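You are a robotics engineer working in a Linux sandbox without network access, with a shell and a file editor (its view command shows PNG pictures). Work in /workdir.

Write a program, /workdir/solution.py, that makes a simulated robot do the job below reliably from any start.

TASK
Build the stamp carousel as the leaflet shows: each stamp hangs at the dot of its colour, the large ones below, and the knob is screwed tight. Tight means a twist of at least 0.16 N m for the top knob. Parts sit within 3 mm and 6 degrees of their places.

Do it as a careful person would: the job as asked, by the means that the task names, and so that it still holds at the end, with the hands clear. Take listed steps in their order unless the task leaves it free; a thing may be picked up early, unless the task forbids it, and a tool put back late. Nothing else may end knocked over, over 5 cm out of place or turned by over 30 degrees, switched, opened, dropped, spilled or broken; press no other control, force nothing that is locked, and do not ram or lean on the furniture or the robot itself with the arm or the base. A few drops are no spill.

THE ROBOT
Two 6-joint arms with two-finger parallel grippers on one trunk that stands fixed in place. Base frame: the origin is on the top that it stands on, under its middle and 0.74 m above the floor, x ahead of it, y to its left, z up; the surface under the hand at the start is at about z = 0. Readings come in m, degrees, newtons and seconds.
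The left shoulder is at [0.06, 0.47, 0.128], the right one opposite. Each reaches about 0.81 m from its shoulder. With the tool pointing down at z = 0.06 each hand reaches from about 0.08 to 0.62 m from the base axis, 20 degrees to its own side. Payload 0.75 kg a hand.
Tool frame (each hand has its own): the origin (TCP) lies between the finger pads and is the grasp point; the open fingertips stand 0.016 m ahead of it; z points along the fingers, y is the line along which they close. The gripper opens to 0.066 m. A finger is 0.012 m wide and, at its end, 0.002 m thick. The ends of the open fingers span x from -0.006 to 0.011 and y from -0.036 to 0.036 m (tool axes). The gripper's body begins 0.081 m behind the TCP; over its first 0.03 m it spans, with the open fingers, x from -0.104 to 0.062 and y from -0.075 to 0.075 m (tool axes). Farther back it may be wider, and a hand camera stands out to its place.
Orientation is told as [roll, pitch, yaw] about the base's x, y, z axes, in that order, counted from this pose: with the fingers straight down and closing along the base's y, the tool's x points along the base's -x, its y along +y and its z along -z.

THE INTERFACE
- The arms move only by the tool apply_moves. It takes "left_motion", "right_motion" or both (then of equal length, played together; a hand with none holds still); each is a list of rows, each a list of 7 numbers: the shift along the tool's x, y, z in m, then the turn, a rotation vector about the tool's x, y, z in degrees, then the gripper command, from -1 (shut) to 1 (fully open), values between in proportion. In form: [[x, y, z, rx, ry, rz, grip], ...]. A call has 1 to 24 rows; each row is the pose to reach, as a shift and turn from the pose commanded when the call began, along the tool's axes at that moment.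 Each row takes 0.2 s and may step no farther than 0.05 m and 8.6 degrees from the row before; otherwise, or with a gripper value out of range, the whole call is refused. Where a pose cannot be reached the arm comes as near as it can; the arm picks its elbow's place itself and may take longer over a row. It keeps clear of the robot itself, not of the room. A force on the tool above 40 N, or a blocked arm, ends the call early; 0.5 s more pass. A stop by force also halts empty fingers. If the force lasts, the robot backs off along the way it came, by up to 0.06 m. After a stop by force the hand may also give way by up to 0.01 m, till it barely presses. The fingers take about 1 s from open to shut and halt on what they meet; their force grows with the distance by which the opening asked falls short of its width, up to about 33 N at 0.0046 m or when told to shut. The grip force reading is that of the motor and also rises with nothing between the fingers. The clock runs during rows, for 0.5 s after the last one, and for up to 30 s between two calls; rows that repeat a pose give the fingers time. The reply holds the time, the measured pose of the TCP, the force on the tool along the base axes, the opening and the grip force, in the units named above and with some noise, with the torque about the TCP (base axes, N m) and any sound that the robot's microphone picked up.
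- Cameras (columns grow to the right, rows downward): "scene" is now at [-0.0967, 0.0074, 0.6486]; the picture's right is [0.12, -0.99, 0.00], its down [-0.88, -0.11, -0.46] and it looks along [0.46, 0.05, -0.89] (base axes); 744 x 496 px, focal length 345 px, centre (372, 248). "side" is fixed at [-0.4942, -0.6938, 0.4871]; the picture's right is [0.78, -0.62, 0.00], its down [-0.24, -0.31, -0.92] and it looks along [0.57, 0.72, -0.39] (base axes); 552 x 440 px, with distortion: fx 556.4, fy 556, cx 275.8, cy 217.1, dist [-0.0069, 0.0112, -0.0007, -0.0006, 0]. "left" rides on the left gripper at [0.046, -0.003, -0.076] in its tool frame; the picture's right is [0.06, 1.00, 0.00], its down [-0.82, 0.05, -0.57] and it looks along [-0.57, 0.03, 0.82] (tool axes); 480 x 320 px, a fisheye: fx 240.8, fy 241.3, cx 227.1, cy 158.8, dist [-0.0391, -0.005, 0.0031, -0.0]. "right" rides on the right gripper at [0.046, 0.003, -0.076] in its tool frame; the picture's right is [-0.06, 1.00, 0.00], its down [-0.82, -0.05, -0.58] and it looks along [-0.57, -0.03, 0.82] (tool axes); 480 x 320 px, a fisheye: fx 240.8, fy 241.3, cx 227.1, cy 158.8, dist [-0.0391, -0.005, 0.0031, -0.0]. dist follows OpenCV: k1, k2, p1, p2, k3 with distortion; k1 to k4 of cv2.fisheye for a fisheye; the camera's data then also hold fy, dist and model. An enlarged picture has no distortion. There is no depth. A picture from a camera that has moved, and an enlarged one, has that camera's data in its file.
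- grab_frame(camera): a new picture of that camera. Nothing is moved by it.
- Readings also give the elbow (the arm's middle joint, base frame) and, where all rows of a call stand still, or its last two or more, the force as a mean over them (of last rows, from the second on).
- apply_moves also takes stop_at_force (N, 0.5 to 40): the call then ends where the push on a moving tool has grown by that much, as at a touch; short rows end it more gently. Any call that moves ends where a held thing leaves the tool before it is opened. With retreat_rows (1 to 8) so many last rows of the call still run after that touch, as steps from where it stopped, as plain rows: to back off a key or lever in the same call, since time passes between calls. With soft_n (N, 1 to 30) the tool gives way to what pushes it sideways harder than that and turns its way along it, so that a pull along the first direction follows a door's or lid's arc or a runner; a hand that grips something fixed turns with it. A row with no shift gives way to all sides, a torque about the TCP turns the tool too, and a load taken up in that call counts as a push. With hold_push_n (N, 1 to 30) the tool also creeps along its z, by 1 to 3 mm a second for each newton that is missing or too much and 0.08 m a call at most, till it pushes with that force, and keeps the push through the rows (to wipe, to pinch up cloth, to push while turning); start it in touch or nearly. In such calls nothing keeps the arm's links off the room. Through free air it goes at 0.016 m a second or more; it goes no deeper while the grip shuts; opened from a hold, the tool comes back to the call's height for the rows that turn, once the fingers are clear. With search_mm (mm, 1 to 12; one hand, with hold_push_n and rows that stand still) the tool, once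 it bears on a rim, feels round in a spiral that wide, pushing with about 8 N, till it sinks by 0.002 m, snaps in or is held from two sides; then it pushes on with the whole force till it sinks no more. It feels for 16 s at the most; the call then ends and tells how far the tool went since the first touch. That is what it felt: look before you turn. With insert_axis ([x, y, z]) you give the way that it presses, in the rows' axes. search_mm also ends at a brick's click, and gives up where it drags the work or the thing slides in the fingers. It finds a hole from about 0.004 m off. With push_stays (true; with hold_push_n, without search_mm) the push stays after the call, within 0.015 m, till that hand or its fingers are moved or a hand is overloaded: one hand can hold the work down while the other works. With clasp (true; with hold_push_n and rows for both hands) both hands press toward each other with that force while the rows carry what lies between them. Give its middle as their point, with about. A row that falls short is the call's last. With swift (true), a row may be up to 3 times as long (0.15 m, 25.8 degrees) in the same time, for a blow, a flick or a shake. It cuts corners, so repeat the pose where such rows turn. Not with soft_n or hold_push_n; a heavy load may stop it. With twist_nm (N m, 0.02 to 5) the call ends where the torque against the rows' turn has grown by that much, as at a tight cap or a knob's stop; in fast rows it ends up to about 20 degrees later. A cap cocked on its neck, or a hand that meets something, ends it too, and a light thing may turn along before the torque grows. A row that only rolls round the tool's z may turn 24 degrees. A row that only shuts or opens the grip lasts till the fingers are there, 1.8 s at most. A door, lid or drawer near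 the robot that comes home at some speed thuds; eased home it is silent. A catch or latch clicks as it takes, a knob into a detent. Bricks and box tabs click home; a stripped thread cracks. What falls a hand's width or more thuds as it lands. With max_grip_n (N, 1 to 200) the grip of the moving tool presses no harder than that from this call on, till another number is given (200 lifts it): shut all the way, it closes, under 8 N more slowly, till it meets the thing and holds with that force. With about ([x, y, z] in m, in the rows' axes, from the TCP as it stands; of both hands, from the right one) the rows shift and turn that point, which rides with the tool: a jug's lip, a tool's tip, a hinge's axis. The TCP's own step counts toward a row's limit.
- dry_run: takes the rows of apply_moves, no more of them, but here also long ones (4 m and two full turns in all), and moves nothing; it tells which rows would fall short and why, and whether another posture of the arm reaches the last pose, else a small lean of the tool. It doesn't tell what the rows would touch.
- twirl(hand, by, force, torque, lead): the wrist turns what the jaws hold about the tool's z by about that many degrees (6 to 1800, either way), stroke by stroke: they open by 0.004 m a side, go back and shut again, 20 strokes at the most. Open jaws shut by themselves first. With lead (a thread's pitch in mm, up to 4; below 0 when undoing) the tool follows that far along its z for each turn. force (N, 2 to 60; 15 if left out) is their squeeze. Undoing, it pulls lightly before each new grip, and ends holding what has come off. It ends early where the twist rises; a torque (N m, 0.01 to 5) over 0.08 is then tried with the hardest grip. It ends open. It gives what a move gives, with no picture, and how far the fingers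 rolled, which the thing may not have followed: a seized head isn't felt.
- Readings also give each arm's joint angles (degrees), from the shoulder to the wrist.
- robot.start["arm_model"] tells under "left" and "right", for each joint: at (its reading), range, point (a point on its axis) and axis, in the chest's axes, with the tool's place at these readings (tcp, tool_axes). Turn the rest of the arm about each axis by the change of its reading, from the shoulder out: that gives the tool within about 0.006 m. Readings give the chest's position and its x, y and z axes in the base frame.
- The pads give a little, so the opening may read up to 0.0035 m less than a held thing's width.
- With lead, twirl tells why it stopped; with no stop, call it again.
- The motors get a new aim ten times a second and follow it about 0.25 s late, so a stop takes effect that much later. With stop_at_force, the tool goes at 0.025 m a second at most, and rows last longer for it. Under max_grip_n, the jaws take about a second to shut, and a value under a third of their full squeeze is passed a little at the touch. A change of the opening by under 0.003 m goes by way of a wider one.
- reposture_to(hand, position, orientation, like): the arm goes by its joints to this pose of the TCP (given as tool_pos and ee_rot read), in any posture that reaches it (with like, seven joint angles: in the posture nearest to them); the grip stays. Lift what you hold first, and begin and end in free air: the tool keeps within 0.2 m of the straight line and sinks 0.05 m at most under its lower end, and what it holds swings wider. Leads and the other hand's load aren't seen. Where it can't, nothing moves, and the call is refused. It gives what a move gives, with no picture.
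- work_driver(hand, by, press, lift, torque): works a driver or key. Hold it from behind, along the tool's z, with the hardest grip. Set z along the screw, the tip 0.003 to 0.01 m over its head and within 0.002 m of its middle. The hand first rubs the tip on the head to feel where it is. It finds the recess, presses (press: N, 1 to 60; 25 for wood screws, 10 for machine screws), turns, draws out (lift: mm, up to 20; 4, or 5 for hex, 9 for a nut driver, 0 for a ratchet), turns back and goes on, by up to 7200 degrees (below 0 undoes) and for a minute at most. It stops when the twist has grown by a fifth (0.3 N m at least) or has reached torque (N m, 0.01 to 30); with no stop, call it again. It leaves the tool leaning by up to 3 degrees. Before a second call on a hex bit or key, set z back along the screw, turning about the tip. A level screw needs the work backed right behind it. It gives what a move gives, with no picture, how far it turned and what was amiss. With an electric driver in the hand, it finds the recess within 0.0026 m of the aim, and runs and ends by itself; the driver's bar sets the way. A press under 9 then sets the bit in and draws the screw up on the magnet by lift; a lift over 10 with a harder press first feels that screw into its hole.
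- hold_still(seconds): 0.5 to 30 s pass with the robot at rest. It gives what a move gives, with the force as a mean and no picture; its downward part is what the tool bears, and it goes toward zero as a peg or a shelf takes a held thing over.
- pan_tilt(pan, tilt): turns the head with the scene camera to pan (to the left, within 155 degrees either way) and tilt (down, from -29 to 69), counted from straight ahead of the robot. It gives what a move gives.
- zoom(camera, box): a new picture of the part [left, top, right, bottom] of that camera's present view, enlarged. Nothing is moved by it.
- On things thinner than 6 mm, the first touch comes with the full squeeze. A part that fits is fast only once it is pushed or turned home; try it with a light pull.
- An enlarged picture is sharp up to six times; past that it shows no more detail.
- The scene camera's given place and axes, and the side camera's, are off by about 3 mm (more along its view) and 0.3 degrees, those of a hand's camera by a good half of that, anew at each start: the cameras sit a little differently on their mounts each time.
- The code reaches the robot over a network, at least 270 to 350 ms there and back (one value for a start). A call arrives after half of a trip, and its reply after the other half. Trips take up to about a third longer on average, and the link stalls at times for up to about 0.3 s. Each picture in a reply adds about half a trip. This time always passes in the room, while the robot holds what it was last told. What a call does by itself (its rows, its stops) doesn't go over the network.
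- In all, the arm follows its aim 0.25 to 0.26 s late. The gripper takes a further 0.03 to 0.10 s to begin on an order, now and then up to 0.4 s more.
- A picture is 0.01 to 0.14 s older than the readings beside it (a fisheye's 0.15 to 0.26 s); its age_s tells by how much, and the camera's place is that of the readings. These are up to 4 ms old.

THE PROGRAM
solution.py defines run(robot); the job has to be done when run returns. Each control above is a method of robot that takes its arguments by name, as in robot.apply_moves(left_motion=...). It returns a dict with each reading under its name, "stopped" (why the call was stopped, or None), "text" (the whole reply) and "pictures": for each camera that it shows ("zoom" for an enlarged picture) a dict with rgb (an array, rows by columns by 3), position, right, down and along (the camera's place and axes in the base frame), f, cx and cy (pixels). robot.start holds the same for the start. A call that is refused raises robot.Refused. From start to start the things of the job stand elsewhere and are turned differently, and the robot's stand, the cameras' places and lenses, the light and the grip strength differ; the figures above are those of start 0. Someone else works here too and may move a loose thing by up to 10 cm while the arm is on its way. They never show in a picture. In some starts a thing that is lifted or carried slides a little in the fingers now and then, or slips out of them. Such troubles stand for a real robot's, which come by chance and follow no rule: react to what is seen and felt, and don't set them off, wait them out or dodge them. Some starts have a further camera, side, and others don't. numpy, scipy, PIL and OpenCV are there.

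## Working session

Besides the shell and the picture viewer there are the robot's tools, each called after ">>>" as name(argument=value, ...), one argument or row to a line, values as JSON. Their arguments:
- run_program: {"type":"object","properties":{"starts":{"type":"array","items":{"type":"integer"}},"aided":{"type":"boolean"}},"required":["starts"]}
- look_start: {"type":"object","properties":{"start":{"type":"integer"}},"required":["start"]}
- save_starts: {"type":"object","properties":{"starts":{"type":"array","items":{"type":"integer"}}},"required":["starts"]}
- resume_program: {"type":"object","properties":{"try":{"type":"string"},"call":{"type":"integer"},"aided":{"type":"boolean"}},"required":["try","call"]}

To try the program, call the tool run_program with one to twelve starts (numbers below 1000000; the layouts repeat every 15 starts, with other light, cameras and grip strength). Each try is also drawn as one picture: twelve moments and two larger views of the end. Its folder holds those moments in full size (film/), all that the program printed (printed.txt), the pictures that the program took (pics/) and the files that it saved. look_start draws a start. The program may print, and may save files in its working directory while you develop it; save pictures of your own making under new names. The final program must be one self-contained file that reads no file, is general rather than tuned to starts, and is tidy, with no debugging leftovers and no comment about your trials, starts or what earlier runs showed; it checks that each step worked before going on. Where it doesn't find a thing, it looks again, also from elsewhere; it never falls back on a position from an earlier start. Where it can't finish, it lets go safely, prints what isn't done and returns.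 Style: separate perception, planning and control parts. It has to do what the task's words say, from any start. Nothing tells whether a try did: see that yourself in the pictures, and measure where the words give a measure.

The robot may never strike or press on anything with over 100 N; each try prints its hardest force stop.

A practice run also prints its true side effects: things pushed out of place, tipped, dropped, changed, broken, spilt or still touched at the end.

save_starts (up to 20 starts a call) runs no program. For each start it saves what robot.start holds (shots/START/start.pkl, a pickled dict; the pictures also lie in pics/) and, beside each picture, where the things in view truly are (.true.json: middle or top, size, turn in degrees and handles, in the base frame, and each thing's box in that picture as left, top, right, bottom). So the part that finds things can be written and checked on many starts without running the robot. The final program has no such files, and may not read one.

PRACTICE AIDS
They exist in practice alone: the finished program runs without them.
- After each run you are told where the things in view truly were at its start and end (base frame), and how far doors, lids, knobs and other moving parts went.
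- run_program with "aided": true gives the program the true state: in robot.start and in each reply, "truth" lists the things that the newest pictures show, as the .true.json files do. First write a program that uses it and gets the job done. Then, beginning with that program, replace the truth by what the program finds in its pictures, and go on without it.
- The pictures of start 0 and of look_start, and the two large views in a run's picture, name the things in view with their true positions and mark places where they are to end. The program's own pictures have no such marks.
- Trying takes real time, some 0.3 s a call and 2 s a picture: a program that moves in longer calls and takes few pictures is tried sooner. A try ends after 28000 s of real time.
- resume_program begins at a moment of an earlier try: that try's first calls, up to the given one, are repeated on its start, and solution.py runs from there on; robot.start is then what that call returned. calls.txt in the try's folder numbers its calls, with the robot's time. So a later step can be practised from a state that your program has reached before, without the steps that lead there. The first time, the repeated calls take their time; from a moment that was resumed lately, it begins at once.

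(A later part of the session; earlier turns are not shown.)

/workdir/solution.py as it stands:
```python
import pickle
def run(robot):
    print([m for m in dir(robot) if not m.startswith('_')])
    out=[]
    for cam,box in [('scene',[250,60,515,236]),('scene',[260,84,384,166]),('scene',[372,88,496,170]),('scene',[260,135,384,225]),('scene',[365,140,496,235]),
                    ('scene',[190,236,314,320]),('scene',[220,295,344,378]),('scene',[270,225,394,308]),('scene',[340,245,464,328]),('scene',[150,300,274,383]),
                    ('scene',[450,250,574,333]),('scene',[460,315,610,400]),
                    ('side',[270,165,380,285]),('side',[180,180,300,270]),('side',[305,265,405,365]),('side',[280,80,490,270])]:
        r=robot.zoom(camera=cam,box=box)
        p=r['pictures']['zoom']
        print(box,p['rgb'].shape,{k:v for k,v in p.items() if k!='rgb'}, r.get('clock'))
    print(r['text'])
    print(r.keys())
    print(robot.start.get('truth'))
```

```bash
cd /workdir; ls runs runs/002_start0 runs/002_start0/*/; head -c 3000 runs/002_start0/printed.txt; cat runs/002_start0/calls.txt | head -5
```

```text
runs:
002_start0

runs/002_start0:
calls.txt
film
film.png
pics
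printed.txt
solution.py

runs/002_start0/film/:
00_0s.png
01_0s.png
02_0s.png
03_5s.png
04_5s.png
05_5s.png
06_5s.png
07_5s.png
08_5s.png
09_8s.png
10_8s.png
11_8s.png

runs/002_start0/pics/:
000_left.json
000_left.png
000_right.json
000_right.png
000_scene.json
000_scene.png
000_side.json
000_side.png
001_zoom.json
001_zoom.png
002_zoom.json
002_zoom.png
003_zoom.json
003_zoom.png
004_zoom.json
004_zoom.png
005_zoom.json
005_zoom.png
006_zoom.json
006_zoom.png
007_zoom.json
007_zoom.png
008_zoom.json
008_zoom.png
009_zoom.json
009_zoom.png
010_zoom.json
010_zoom.png
011_zoom.json
011_zoom.png
012_zoom.json
012_zoom.png
014_zoom.json
014_zoom.png
015_zoom.json
015_zoom.png
016_zoom.json
016_zoom.png
017_zoom.json
017_zoom.png
['Refused', 'start']
[250, 60, 515, 236] (496, 744, 3) {'position': array([-0.0967,  0.0075,  0.6486]), 'right': array([ 0.1182, -0.993 ,  0.    ]), 'down': array([-0.8811, -0.1048, -0.4612]), 'along': array([ 0.458 ,  0.0545, -0.8873]), 'f': 969.2, 'cx': 342.5, 'cy': 528.8, 'age_s': 0.018} None
[260, 84, 384, 166] (496, 744, 3) {'position': array([-0.0967,  0.0075,  0.6486]), 'right': array([ 0.1182, -0.993 ,  0.    ]), 'down': array([-0.8811, -0.1049, -0.4612]), 'along': array([ 0.458 ,  0.0545, -0.8873]), 'f': 2071.3, 'cx': 672.0, 'cy': 986.0, 'age_s': 0.033} None
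[372, 88, 496, 170] (496, 744, 3) {'position': array([-0.0967,  0.0075,  0.6486]), 'right': array([ 0.1182, -0.993 ,  0.    ]), 'down': array([-0.8811, -0.1049, -0.4612]), 'along': array([ 0.458 ,  0.0545, -0.8873]), 'f': 2071.3, 'cx': 0.0, 'cy': 962.0, 'age_s': 0.046} None
[260, 135, 384, 225] (496, 744, 3) {'position': array([-0.0967,  0.0075,  0.6486]), 'right': array([ 0.1182, -0.993 ,  0.    ]), 'down': array([-0.8811, -0.1049, -0.4612]), 'along': array([ 0.458 ,  0.0545, -0.8873]), 'f': 1902.5, 'cx': 647.6, 'cy': 622.8, 'age_s': 0.038} None
[365, 140, 496, 235] (496, 744, 3) {'position': array([-0.0967,  0.0075,  0.6486]), 'right': array([ 0.1182, -0.993 ,  0.    ]), 'down': array([-0.8811, -0.1049, -0.4612]), 'along': array([ 0.458 ,  0.0545, -0.8873]), 'f': 1802.4, 'cx': 66.6, 'cy': 563.9, 'age_s': 0.04} None
[190, 236, 314, 320] (496, 744, 3) {'position': array([-0.0967,  0.0075,  0.6486]), 'right': array([ 0.1182, -0.993 ,  0.    ]), 'down': array([-0.8811, -0.1049, -0.4612]), 'along': array([ 0.458 ,  0.0545, -0.8873]), 'f': 2038.4, 'cx': 1080.6, 'cy': 70.9, 'age_s': 0.029} None
[220, 295, 344, 378] (496, 744, 3) {'position': array([-0.0967,  0.0075,  0.6486]), 'right': array([ 0.1182, -0.993 ,  0.    ]), 'down': array([-0.8811, -0.1049, -0.4612]), 'along': array([ 0.458 ,  0.0545, -0.8873]), 'f': 2063.0, 'cx': 909.8, 'cy': -280.9, 'age_s': 0.028} None
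[270, 225, 394, 308] (496, 744, 3) {'position': array([-0.0967,  0.0075,  0.6486]), 'right': array([ 0.1182, -0.993 ,  0.    ]), 'down': array([-0.8811, -0.1049, -0.4612]), 'along': array([ 0.458 ,  0.0545, -0.8873]), 'f': 2063.0, 'cx': 611.0, 'cy': 137.4, 'age_s': 0.04} None
[340, 245, 464, 328] (496, 744, 3) {'position': array([-0.0967,  0.0075,  0.6486]), 'right': array([ 0.1182, -0.993 ,  0.    ]), 'down': array([-0.8811, -0.1049, -0.4612]), 'along': array([ 0.458 ,  0.0545, -0.8873]), 'f': 2063.0, 'cx': 192.7, 'cy': 17.9, 'age_s': 0.042} None
[150, 300, 274, 383] (496, 744, 3) {'position': array([-0.0967,  0.0075,  0.6486]), 'right': array([ 0.1182, -0.993 ,  0.    ]), 'down': array([-0.8811, -0.1049, -0.4612]), 'along': array([ 0.458 ,  0.0545, -0.8873]), 'f': 2063.0, 'cx': 1328.1, 'cy': -310.7, 'age_s': 0.021} None
[450, 250, 574, 333] (496, 744, 3) {'position': array([-0.0967,  0.0075,  0.6486]), 'right': array([ 0.1182, -0.993 ,  0.    ]), 'down': array([-0.8811, -0.1049, -0.4612]), 'along': array([ 0.458 ,  0.0545,1 0.2 s zoom
2 0.7 s zoom
3 1.1 s zoom
4 1.6 s zoom
5 2.1 s zoom
```

View /workdir/runs/002_start0/film.png

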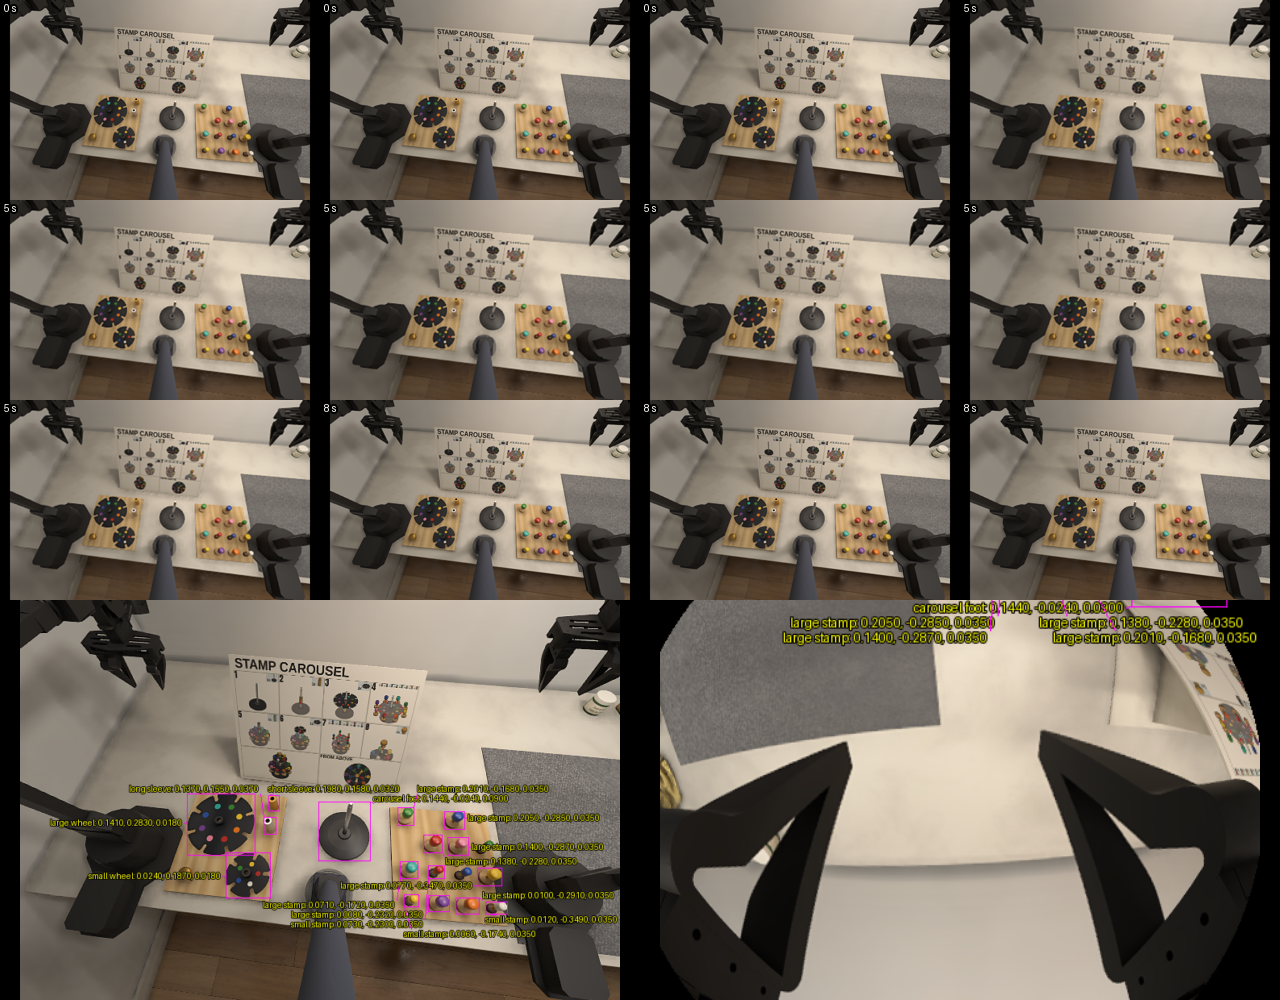

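```bash
cd /workdir; cat > mont.py <<'E'
import sys
from PIL import Image
def mont(out, files, cols=2, scale=1.0):
    ims=[Image.open(f).convert('RGB') for f in files]
    w=max(i.size[0] for i in ims); h=max(i.size[1] for i in ims)
    rows=(len(ims)+cols-1)//cols
    im=Image.new('RGB',(w*cols,h*rows))
    for k,a in enumerate(ims): im.paste(a,((k%cols)*w,(k//cols)*h))
    if scale!=1: im=im.resize((int(im.size[0]*scale),int(im.size[1]*scale)),Image.LANCZOS)
    im.save(out)
if __name__=='__main__':
    mont(sys.argv[1],sys.argv[4:],int(sys.argv[2]),float(sys.argv[3]))
E
P=runs/002_start0/pics; python3 mont.py pics/a.png 2 1 $P/00{2,3,4,5}_zoom.png;  python3 mont.py pics/b.png 2 1 $P/0{06,07,08,09,10,12}_zoom.png; python3 mont.py pics/c.png 2 1.2 $P/0{14,15,16,17}_zoom.png
```

```text
(no output)
```

View /workdir/pics/a.png

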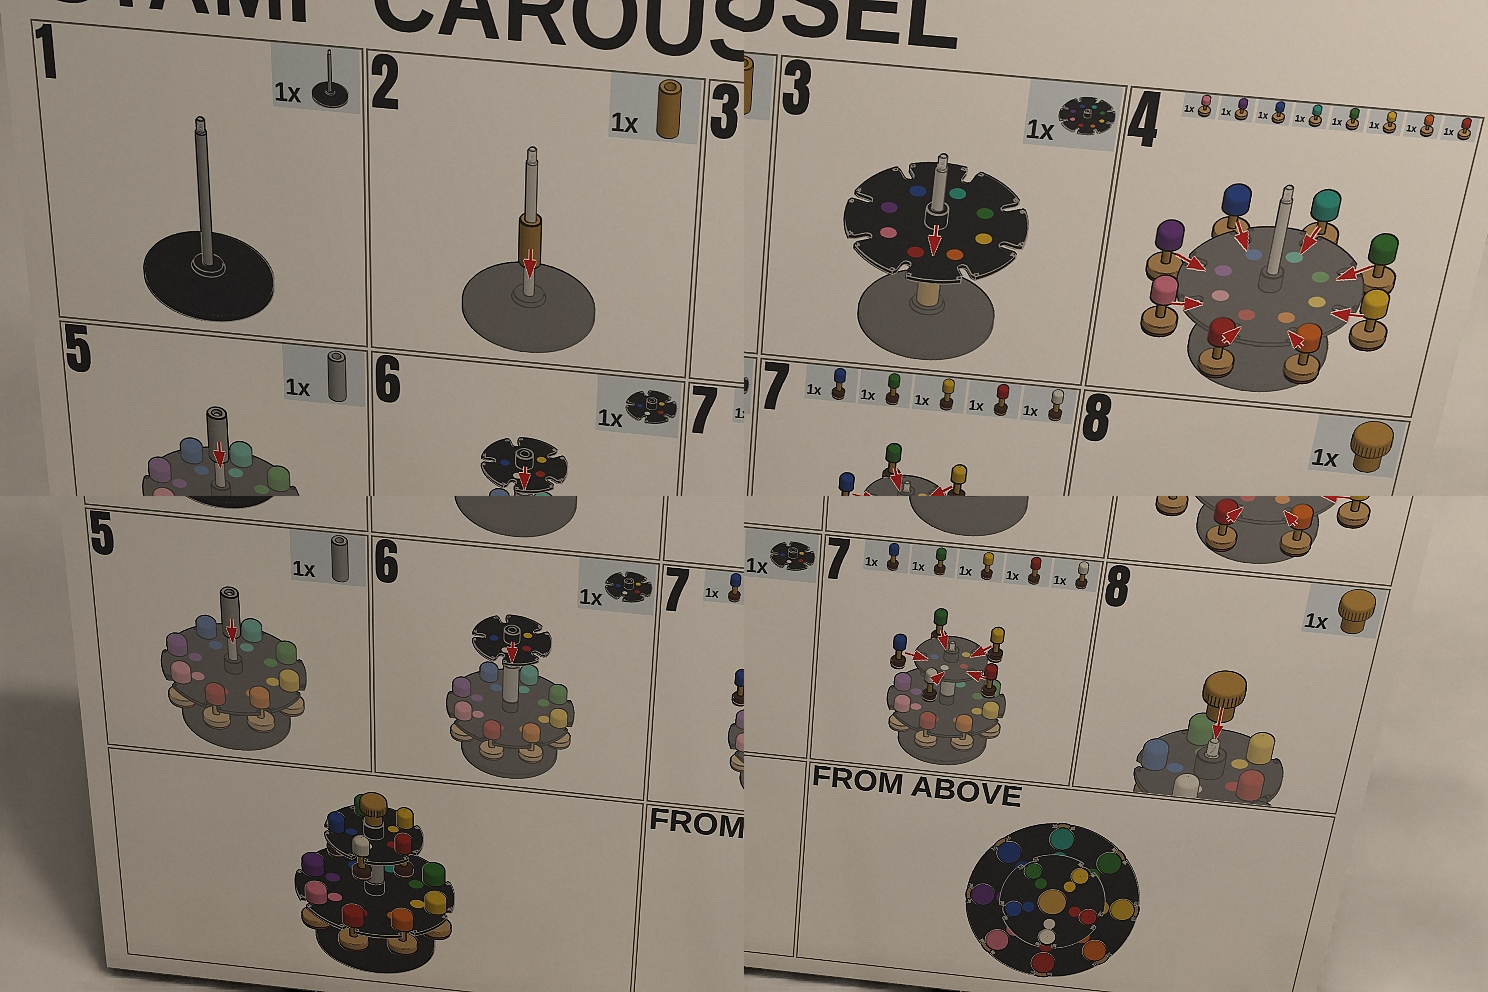

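View /workdir/pics/b.png

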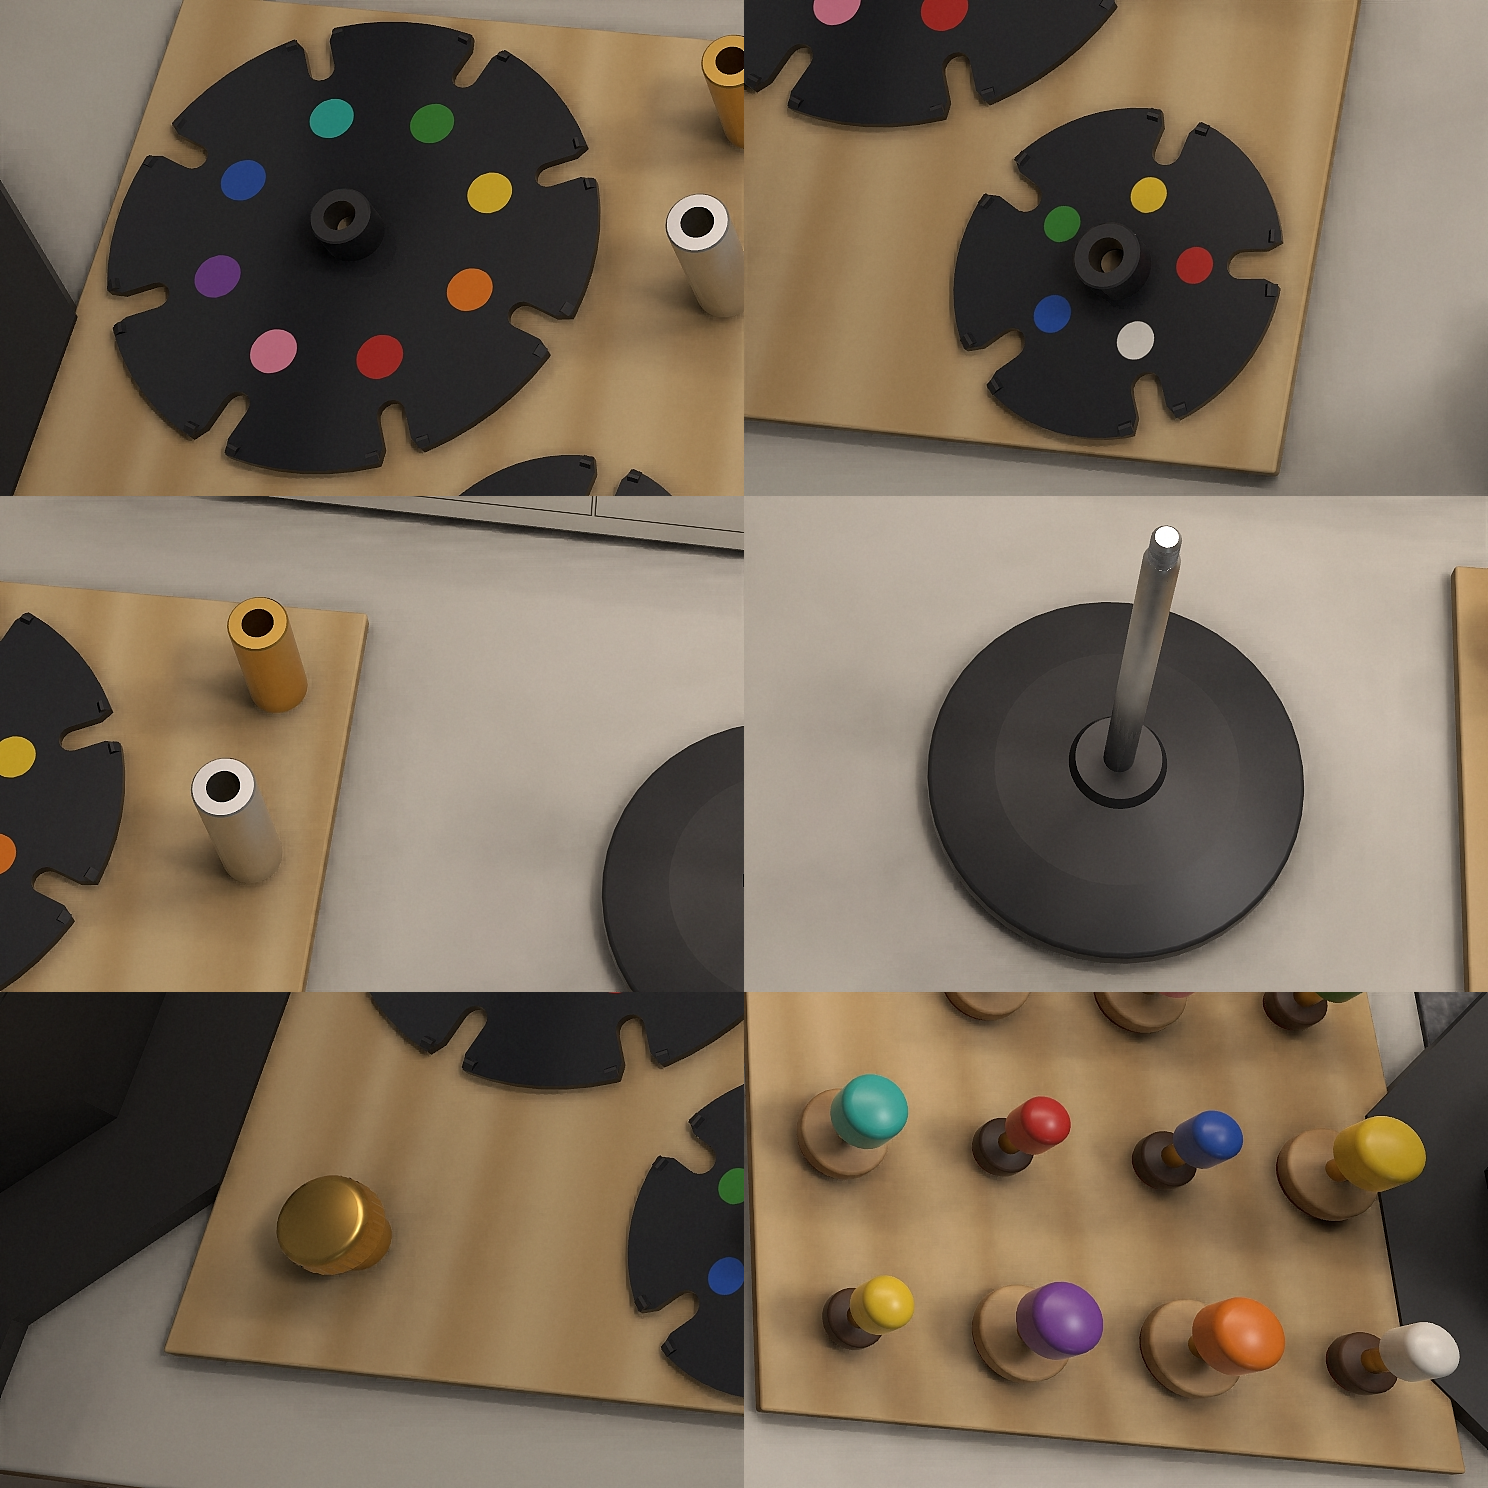

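View /workdir/pics/c.png

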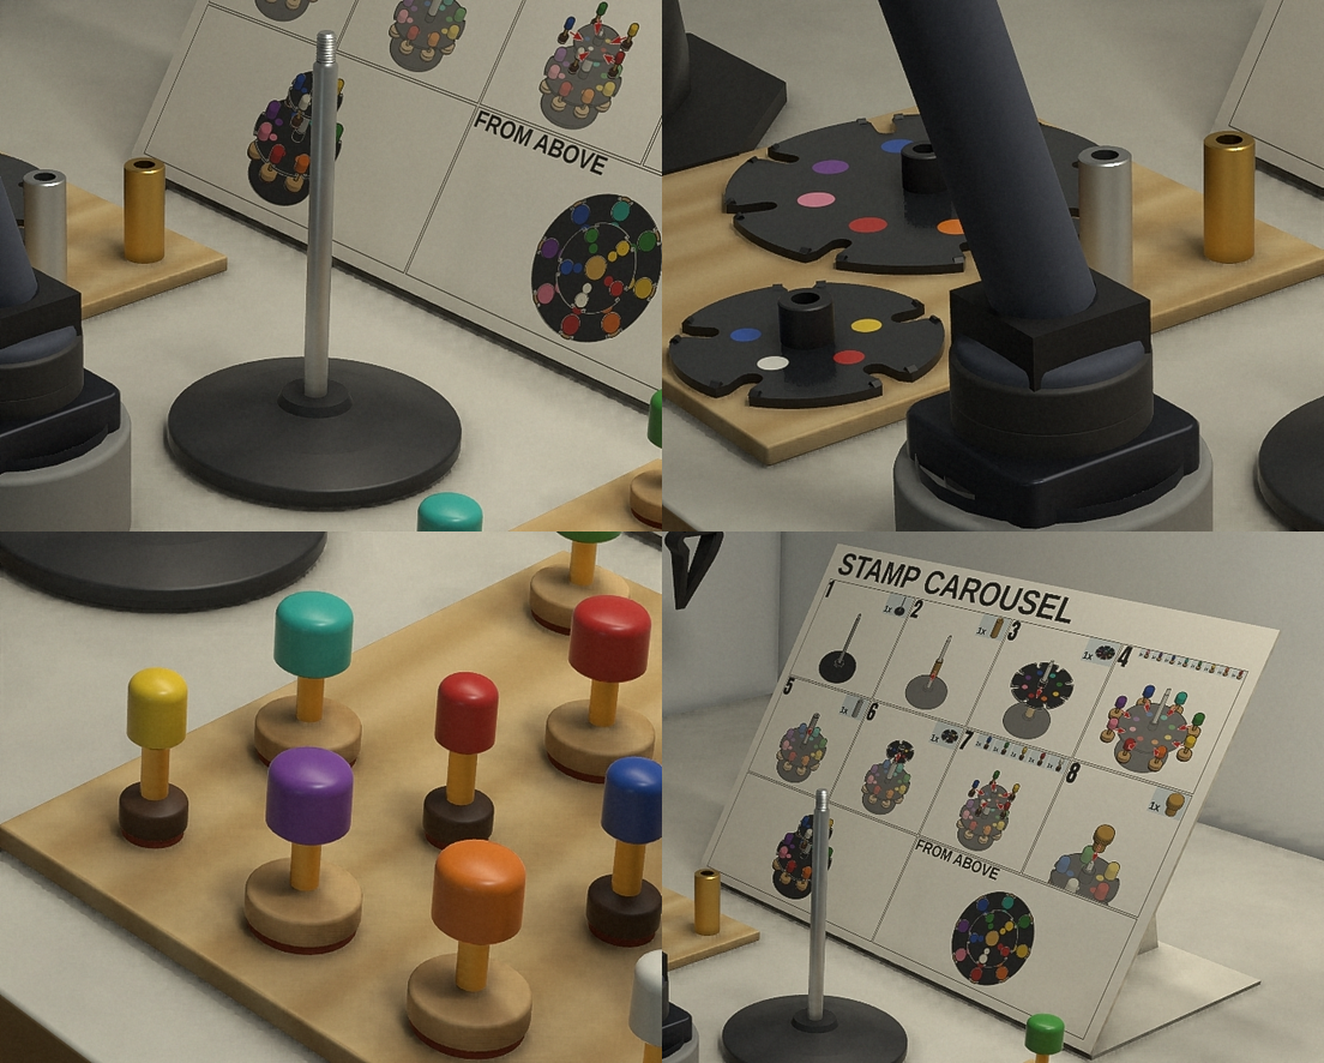

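```bash
mkdir -p /workdir/dev; cd /workdir; cat > dev/base.py <<'E'
import pickle, time
import numpy as np
from scipy.spatial.transform import Rotation as Rot
R0=np.diag([-1.,1.,-1.])
def rot_of(e): return Rot.from_euler('xyz',e,degrees=True).as_matrix()@R0
def euler_of(R): return Rot.from_matrix(R@R0).as_euler('xyz',degrees=True)
def lean(heading,tilt,roll=0):
    return Rot.from_euler('z',heading,degrees=True).as_matrix()@Rot.from_euler('y',-tilt,degrees=True).as_matrix()@R0@Rot.from_euler('z',roll,degrees=True).as_matrix()
LOG=[]
def save():
    pickle.dump(LOG,open('log.pkl','wb'))
class Arm:
    def __init__(s,robot,hand):
        s.robot=robot; s.hand=hand; s.read(robot.start); s.cp=s.p.copy(); s.cR=s.R.copy(); s.g=1.0
    def read(s,r):
        h=s.hand
        s.p=np.array(r[h+'_tool_pos']); s.R=rot_of(r[h+'_ee_rot']); s.q=np.array(r[h+'_joint angles']); s.w=r[h+'_width']; s.F=np.array(r[h+'_wrist_force']); s.last=r
    def cmd(s,p=None,R=None,g=None,step=0.03,astep=7,hold=0,**kw):
        p=s.cp if p is None else np.array(p,float); R=s.cR if R is None else R
        if g is not None: s.g=g
        while True:
            d=s.cR.T@(p-s.cp); rv=Rot.from_matrix(s.cR.T@R).as_rotvec(degrees=True)
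            n=max(1,int(np.ceil(max(np.linalg.norm(d)/step,np.linalg.norm(rv)/astep))))
            m=min(n,24-hold)
            rows=[[*(d*k/n),*(rv*k/n),s.g] for k in range(1,m+1)]
            rows+= [rows[-1]]*hold
            t=time.time()
            r=s.robot.apply_moves(**{s.hand+'_motion':[[float(x) for x in w] for w in rows]},**kw)
            s.cp=s.cp+s.cR@d*m/n; s.cR=s.cR@Rot.from_rotvec(rv*m/n,degrees=True).as_matrix()
            s.read(r)
            LOG.append(('move',s.hand,s.cp.copy(),s.cR.copy(),{k:v for k,v in r.items() if k!='pictures'}))
            print(s.hand,'t=%.1f'%r['clock'],'cmd',np.round(s.cp,4),'err mm',np.round((s.p-s.cp)*1e3,1),'deg',np.round(Rot.from_matrix(s.R@s.cR.T).as_rotvec(degrees=True),1),'q',s.q,'F',s.F,'w',s.w,r['stopped'],list(r.get('pictures',{})))
            if m==n or r['stopped']: return r
    def go(s,p,R=None,n=2,**kw):
        p=np.array(p,float); R=s.cR if R is None else R
        s.cmd(p,R,**kw)
        for i in range(n):
            s.cmd(s.cp+(p-s.p), R@s.R.T@s.cR)
def pic(robot,cam,box=None,tag=None):
    r=robot.grab_frame(camera=cam) if box is None else robot.zoom(camera=cam,box=[int(round(b)) for b in box])
    p=list(r['pictures'].values())[0]
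    LOG.append(('pic',cam,box,tag,p,r.get('truth')))
    return p
def proj(c,X):
    d=np.array(X)-c['position']; z=d@c['along']
    return np.array([c['cx']+c['f']*(d@c['right'])/z,c['cy']+c['f']*(d@c['down'])/z]),z
def zoom_at(robot,cam,X,half,tag=None):
    c=robot.start['pictures'][cam]; H,W=c['rgb'].shape[:2]
    u,z=proj(c,X); hh=max(half*c['f']/z,H/12); hw=hh*W/H
    u=np.clip(u,[hw,hh],[W-hw,H-hh])
    return pic(robot,cam,[u[0]-hw,u[1]-hh,u[0]+hw,u[1]+hh],tag)
E
cat > dev/e1.py <<'E'
def run(robot):
    np.set_printoptions(suppress=True,linewidth=200)
    L=Arm(robot,'left'); R=Arm(robot,'right')
    r=R.cmd(); print(r['text'])
    R.go([0.2,-0.25,0.2],lean(-38,0))
    zoom_at(robot,'side',R.p+[0,0,0.08],0.13)
    R.go([0.2,-0.25,0.2],lean(52,0))
    zoom_at(robot,'side',R.p+[0,0,0.08],0.13)
    R.go([0.12,-0.22,0.12],lean(80,30))
    pic(robot,'right'); pic(robot,'side'); pic(robot,'scene')
    pic(robot,'right',[150,50,330,170])
    R.cmd(g=-1,hold=5)
    pic(robot,'right')
    zoom_at(robot,'side',R.p+[0,0,0.02],0.05)
    zoom_at(robot,'scene',R.p+[0,0,0.02],0.05)
    for ax in range(3):
        for d in [1]*5+[-1]*8:
            e=np.zeros(3); e[ax]=d*0.001
            R.cmd(R.cp+e)
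            print('   p',R.p)
    L.go([0.13,0.30,0.12],lean(-70,0))
    pic(robot,'left'); pic(robot,'scene')
    save()
E
cat dev/base.py dev/e1.py > solution.py
```

```text
(no output)
```

>>> run_program(
  starts=[0],
  aided=true,
)

```text
start 0: the program ran to its end; ended at 68 s after 64 calls; force stops 0; side effects: none; picture: runs/003_start0/film.png
truly, at the start (base frame, m): carousel foot middle [0.144, -0.024, 0.09], turned -67.0 degrees; short sleeve middle [0.198, 0.158, 0.032], turned -89.0 degrees; large wheel middle [0.141, 0.283, 0.018], turned -64.0 degrees; large stamp middle [0.138, -0.228, 0.035], turned -88.0 degrees; large stamp middle [0.01, -0.291, 0.035], turned -88.0 degrees; large stamp middle [0.077, -0.347, 0.035], turned -88.0 degrees; large stamp middle [0.201, -0.168, 0.035], turned -88.0 degrees; large stamp middle [0.071, -0.172, 0.035], turned -88.0 degrees; large stamp middle [0.205, -0.285, 0.035], turned -88.0 degrees; large stamp middle [0.008, -0.232, 0.035], turned -88.0 degrees; large stamp middle [0.14, -0.287, 0.035], turned -88.0 degrees; long sleeve middle [0.137, 0.155, 0.037], turned -89.0 degrees; small wheel middle [0.024, 0.187, 0.018], turned -64.0 degrees; small stamp middle [0.012, -0.349, 0.035], turned -88.0 degrees; small stamp middle [0.073, -0.23, 0.035], turned -88.0 degrees; small stamp middle [0.006, -0.174, 0.035], turned -88.0 degrees
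truly, at the end (base frame, m): carousel foot middle [0.144, -0.024, 0.09], turned -67.0 degrees; short sleeve middle [0.198, 0.158, 0.032], turned -89.0 degrees; large wheel middle [0.141, 0.283, 0.018], turned -64.0 degrees; large stamp middle [0.203, -0.209, 0.035], turned -84.0 degrees; large stamp middle [0.01, -0.291, 0.035], turned -88.0 degrees; large stamp middle [0.077, -0.347, 0.035], turned -88.0 degrees; large stamp middle [0.201, -0.168, 0.035], turned -88.0 degrees; large stamp middle [0.071, -0.172, 0.035], turned -88.0 degrees; large stamp middle [0.205, -0.285, 0.035], turned -88.0 degrees; large stamp middle [0.008, -0.232, 0.035], turned -88.0 degrees; large stamp middle [0.14, -0.287, 0.035], turned -88.0 degrees; long sleeve middle [0.137, 0.155, 0.037], turned -89.0 degrees; small wheel middle [0.024, 0.187, 0.018], turned -64.0 degrees; small stamp middle [0.012, -0.349, 0.035], turned -88.0 degrees; small stamp middle [0.073, -0.23, 0.035], turned -88.0 degrees; small stamp middle [0.006, -0.174, 0.035], turned -88.0 degrees
 None []
   p [ 0.1189 -0.2266  0.1217]
right t=53.2 cmd [ 0.1173 -0.2239  0.1263] err mm [ 1.4 -3.2 -4.9] deg [-0.7 -0.7  0.2] q [ 73.8 -36.    0.  147.8   5.2  38.6  -9.5] F [ 2.9  1.6 -3. ] w 0.0 None []
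   p [ 0.1187 -0.2271  0.1214]
right t=54.3 cmd [ 0.1173 -0.2239  0.1273] err mm [ 1.2 -3.7 -6.1] deg [-0.9 -0.6  0.2] q [ 73.8 -36.    0.  147.8   5.1  38.8  -9.5] F [-0.1  1.4 -3. ] w 0.0 None []
   p [ 0.1185 -0.2276  0.1212]
right t=55.3 cmd [ 0.1173 -0.2239  0.1263] err mm [ 1.2 -3.6 -4.9] deg [-0.9 -0.6  0.2] q [ 73.8 -36.    0.  147.7   5.1  38.8  -9.5] F [-0.9  1.1 -3.4] w 0.0 None []
   p [ 0.1185 -0.2275  0.1214]
right t=56.3 cmd [ 0.1173 -0.2239  0.1253] err mm [ 1.3 -3.5 -3.8] deg [-0.8 -0.6  0.2] q [ 73.8 -36.    0.  147.7   5.2  38.8  -9.5] F [-0.1  1.4 -1.4] w 0.0 None []
   p [ 0.1186 -0.2274  0.1215]
right t=57.3 cmd [ 0.1173 -0.2239  0.1243] err mm [ 1.8 -2.4 -1.8] deg [-0.4 -0.7  0.1] q [ 73.8 -36.    0.  147.7   5.2  38.3  -9.5] F [-0.9  0.8  1.3] w 0.0 None []
   p [ 0.1191 -0.2263  0.1225]
right t=58.3 cmd [ 0.1173 -0.2239  0.1233] err mm [ 1.5 -1.4 -0.5] deg [-0.1 -0.7  0. ] q [ 73.8 -36.    0.  147.7   5.4  38.   -9.5] F [-2.1 -0.3  2.8] w 0.0 None []
   p [ 0.1188 -0.2253  0.1228]
right t=59.4 cmd [ 0.1173 -0.2239  0.1223] err mm [ 1.8 -1.   0.6] deg [ 0.1 -0.7  0. ] q [ 73.8 -36.    0.  147.7   5.3  37.8  -9.5] F [-0.1 -0.2  2.7] w 0.0 None []
   p [ 0.1191 -0.2249  0.1229]
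right t=60.4 cmd [ 0.1173 -0.2239  0.1213] err mm [ 1.8 -1.2  1. ] deg [ 0.1 -0.7  0. ] q [ 73.8 -36.    0.  147.9   5.3  37.7  -9.5] F [-0.8  1.5  3.7] w 0.0 None []
   p [ 0.1191 -0.2251  0.1223]
right t=61.4 cmd [ 0.1173 -0.2239  0.1203] err mm [ 2.  -1.3  0.5] deg [ 0.1 -0.7 -0.1] q [ 73.8 -35.9   0.  148.1   5.4  37.3  -9.5] F [-1.6  0.   3.4] w 0.0 None []
   p [ 0.1193 -0.2252  0.1208]
right t=62.4 cmd [ 0.1173 -0.2239  0.1193] err mm [ 2.2 -0.8  0.8] deg [ 0.1 -0.7 -0.1] q [ 73.8 -35.7   0.  148.2   5.4  37.1  -9.5] F [-0.7  0.1  4.1] w 0.0 None []
   p [ 0.1195 -0.2247  0.1201]
left t=65.4 cmd [0.13 0.3  0.12] err mm [2.5 1.9 1. ] deg [ 0.3 -0.9  0.5] q [ 67.7 -30.5   0.  139.2  -1.   71.4  -1.5] F [ 1.4 -0.6  3.1] w 0.066 None []
left t=66.4 cmd [0.1275 0.2981 0.119 ] err mm [2.6 2.  0.7] deg [ 0.4 -1.3  0.4] q [ 67.9 -30.4   0.  139.3  -0.3  71.   -2.1] F [-0.3  1.8  2.2] w 0.066 None []
left t=67.4 cmd [0.1274 0.298  0.1193] err mm [1.9 1.5 0.1] deg [ 0.3 -1.4  0.2] q [ 67.9 -30.3   0.  139.4  -0.1  70.9  -2.3] F [-0.2 -0.4  2.9] w 0.066 None []
```

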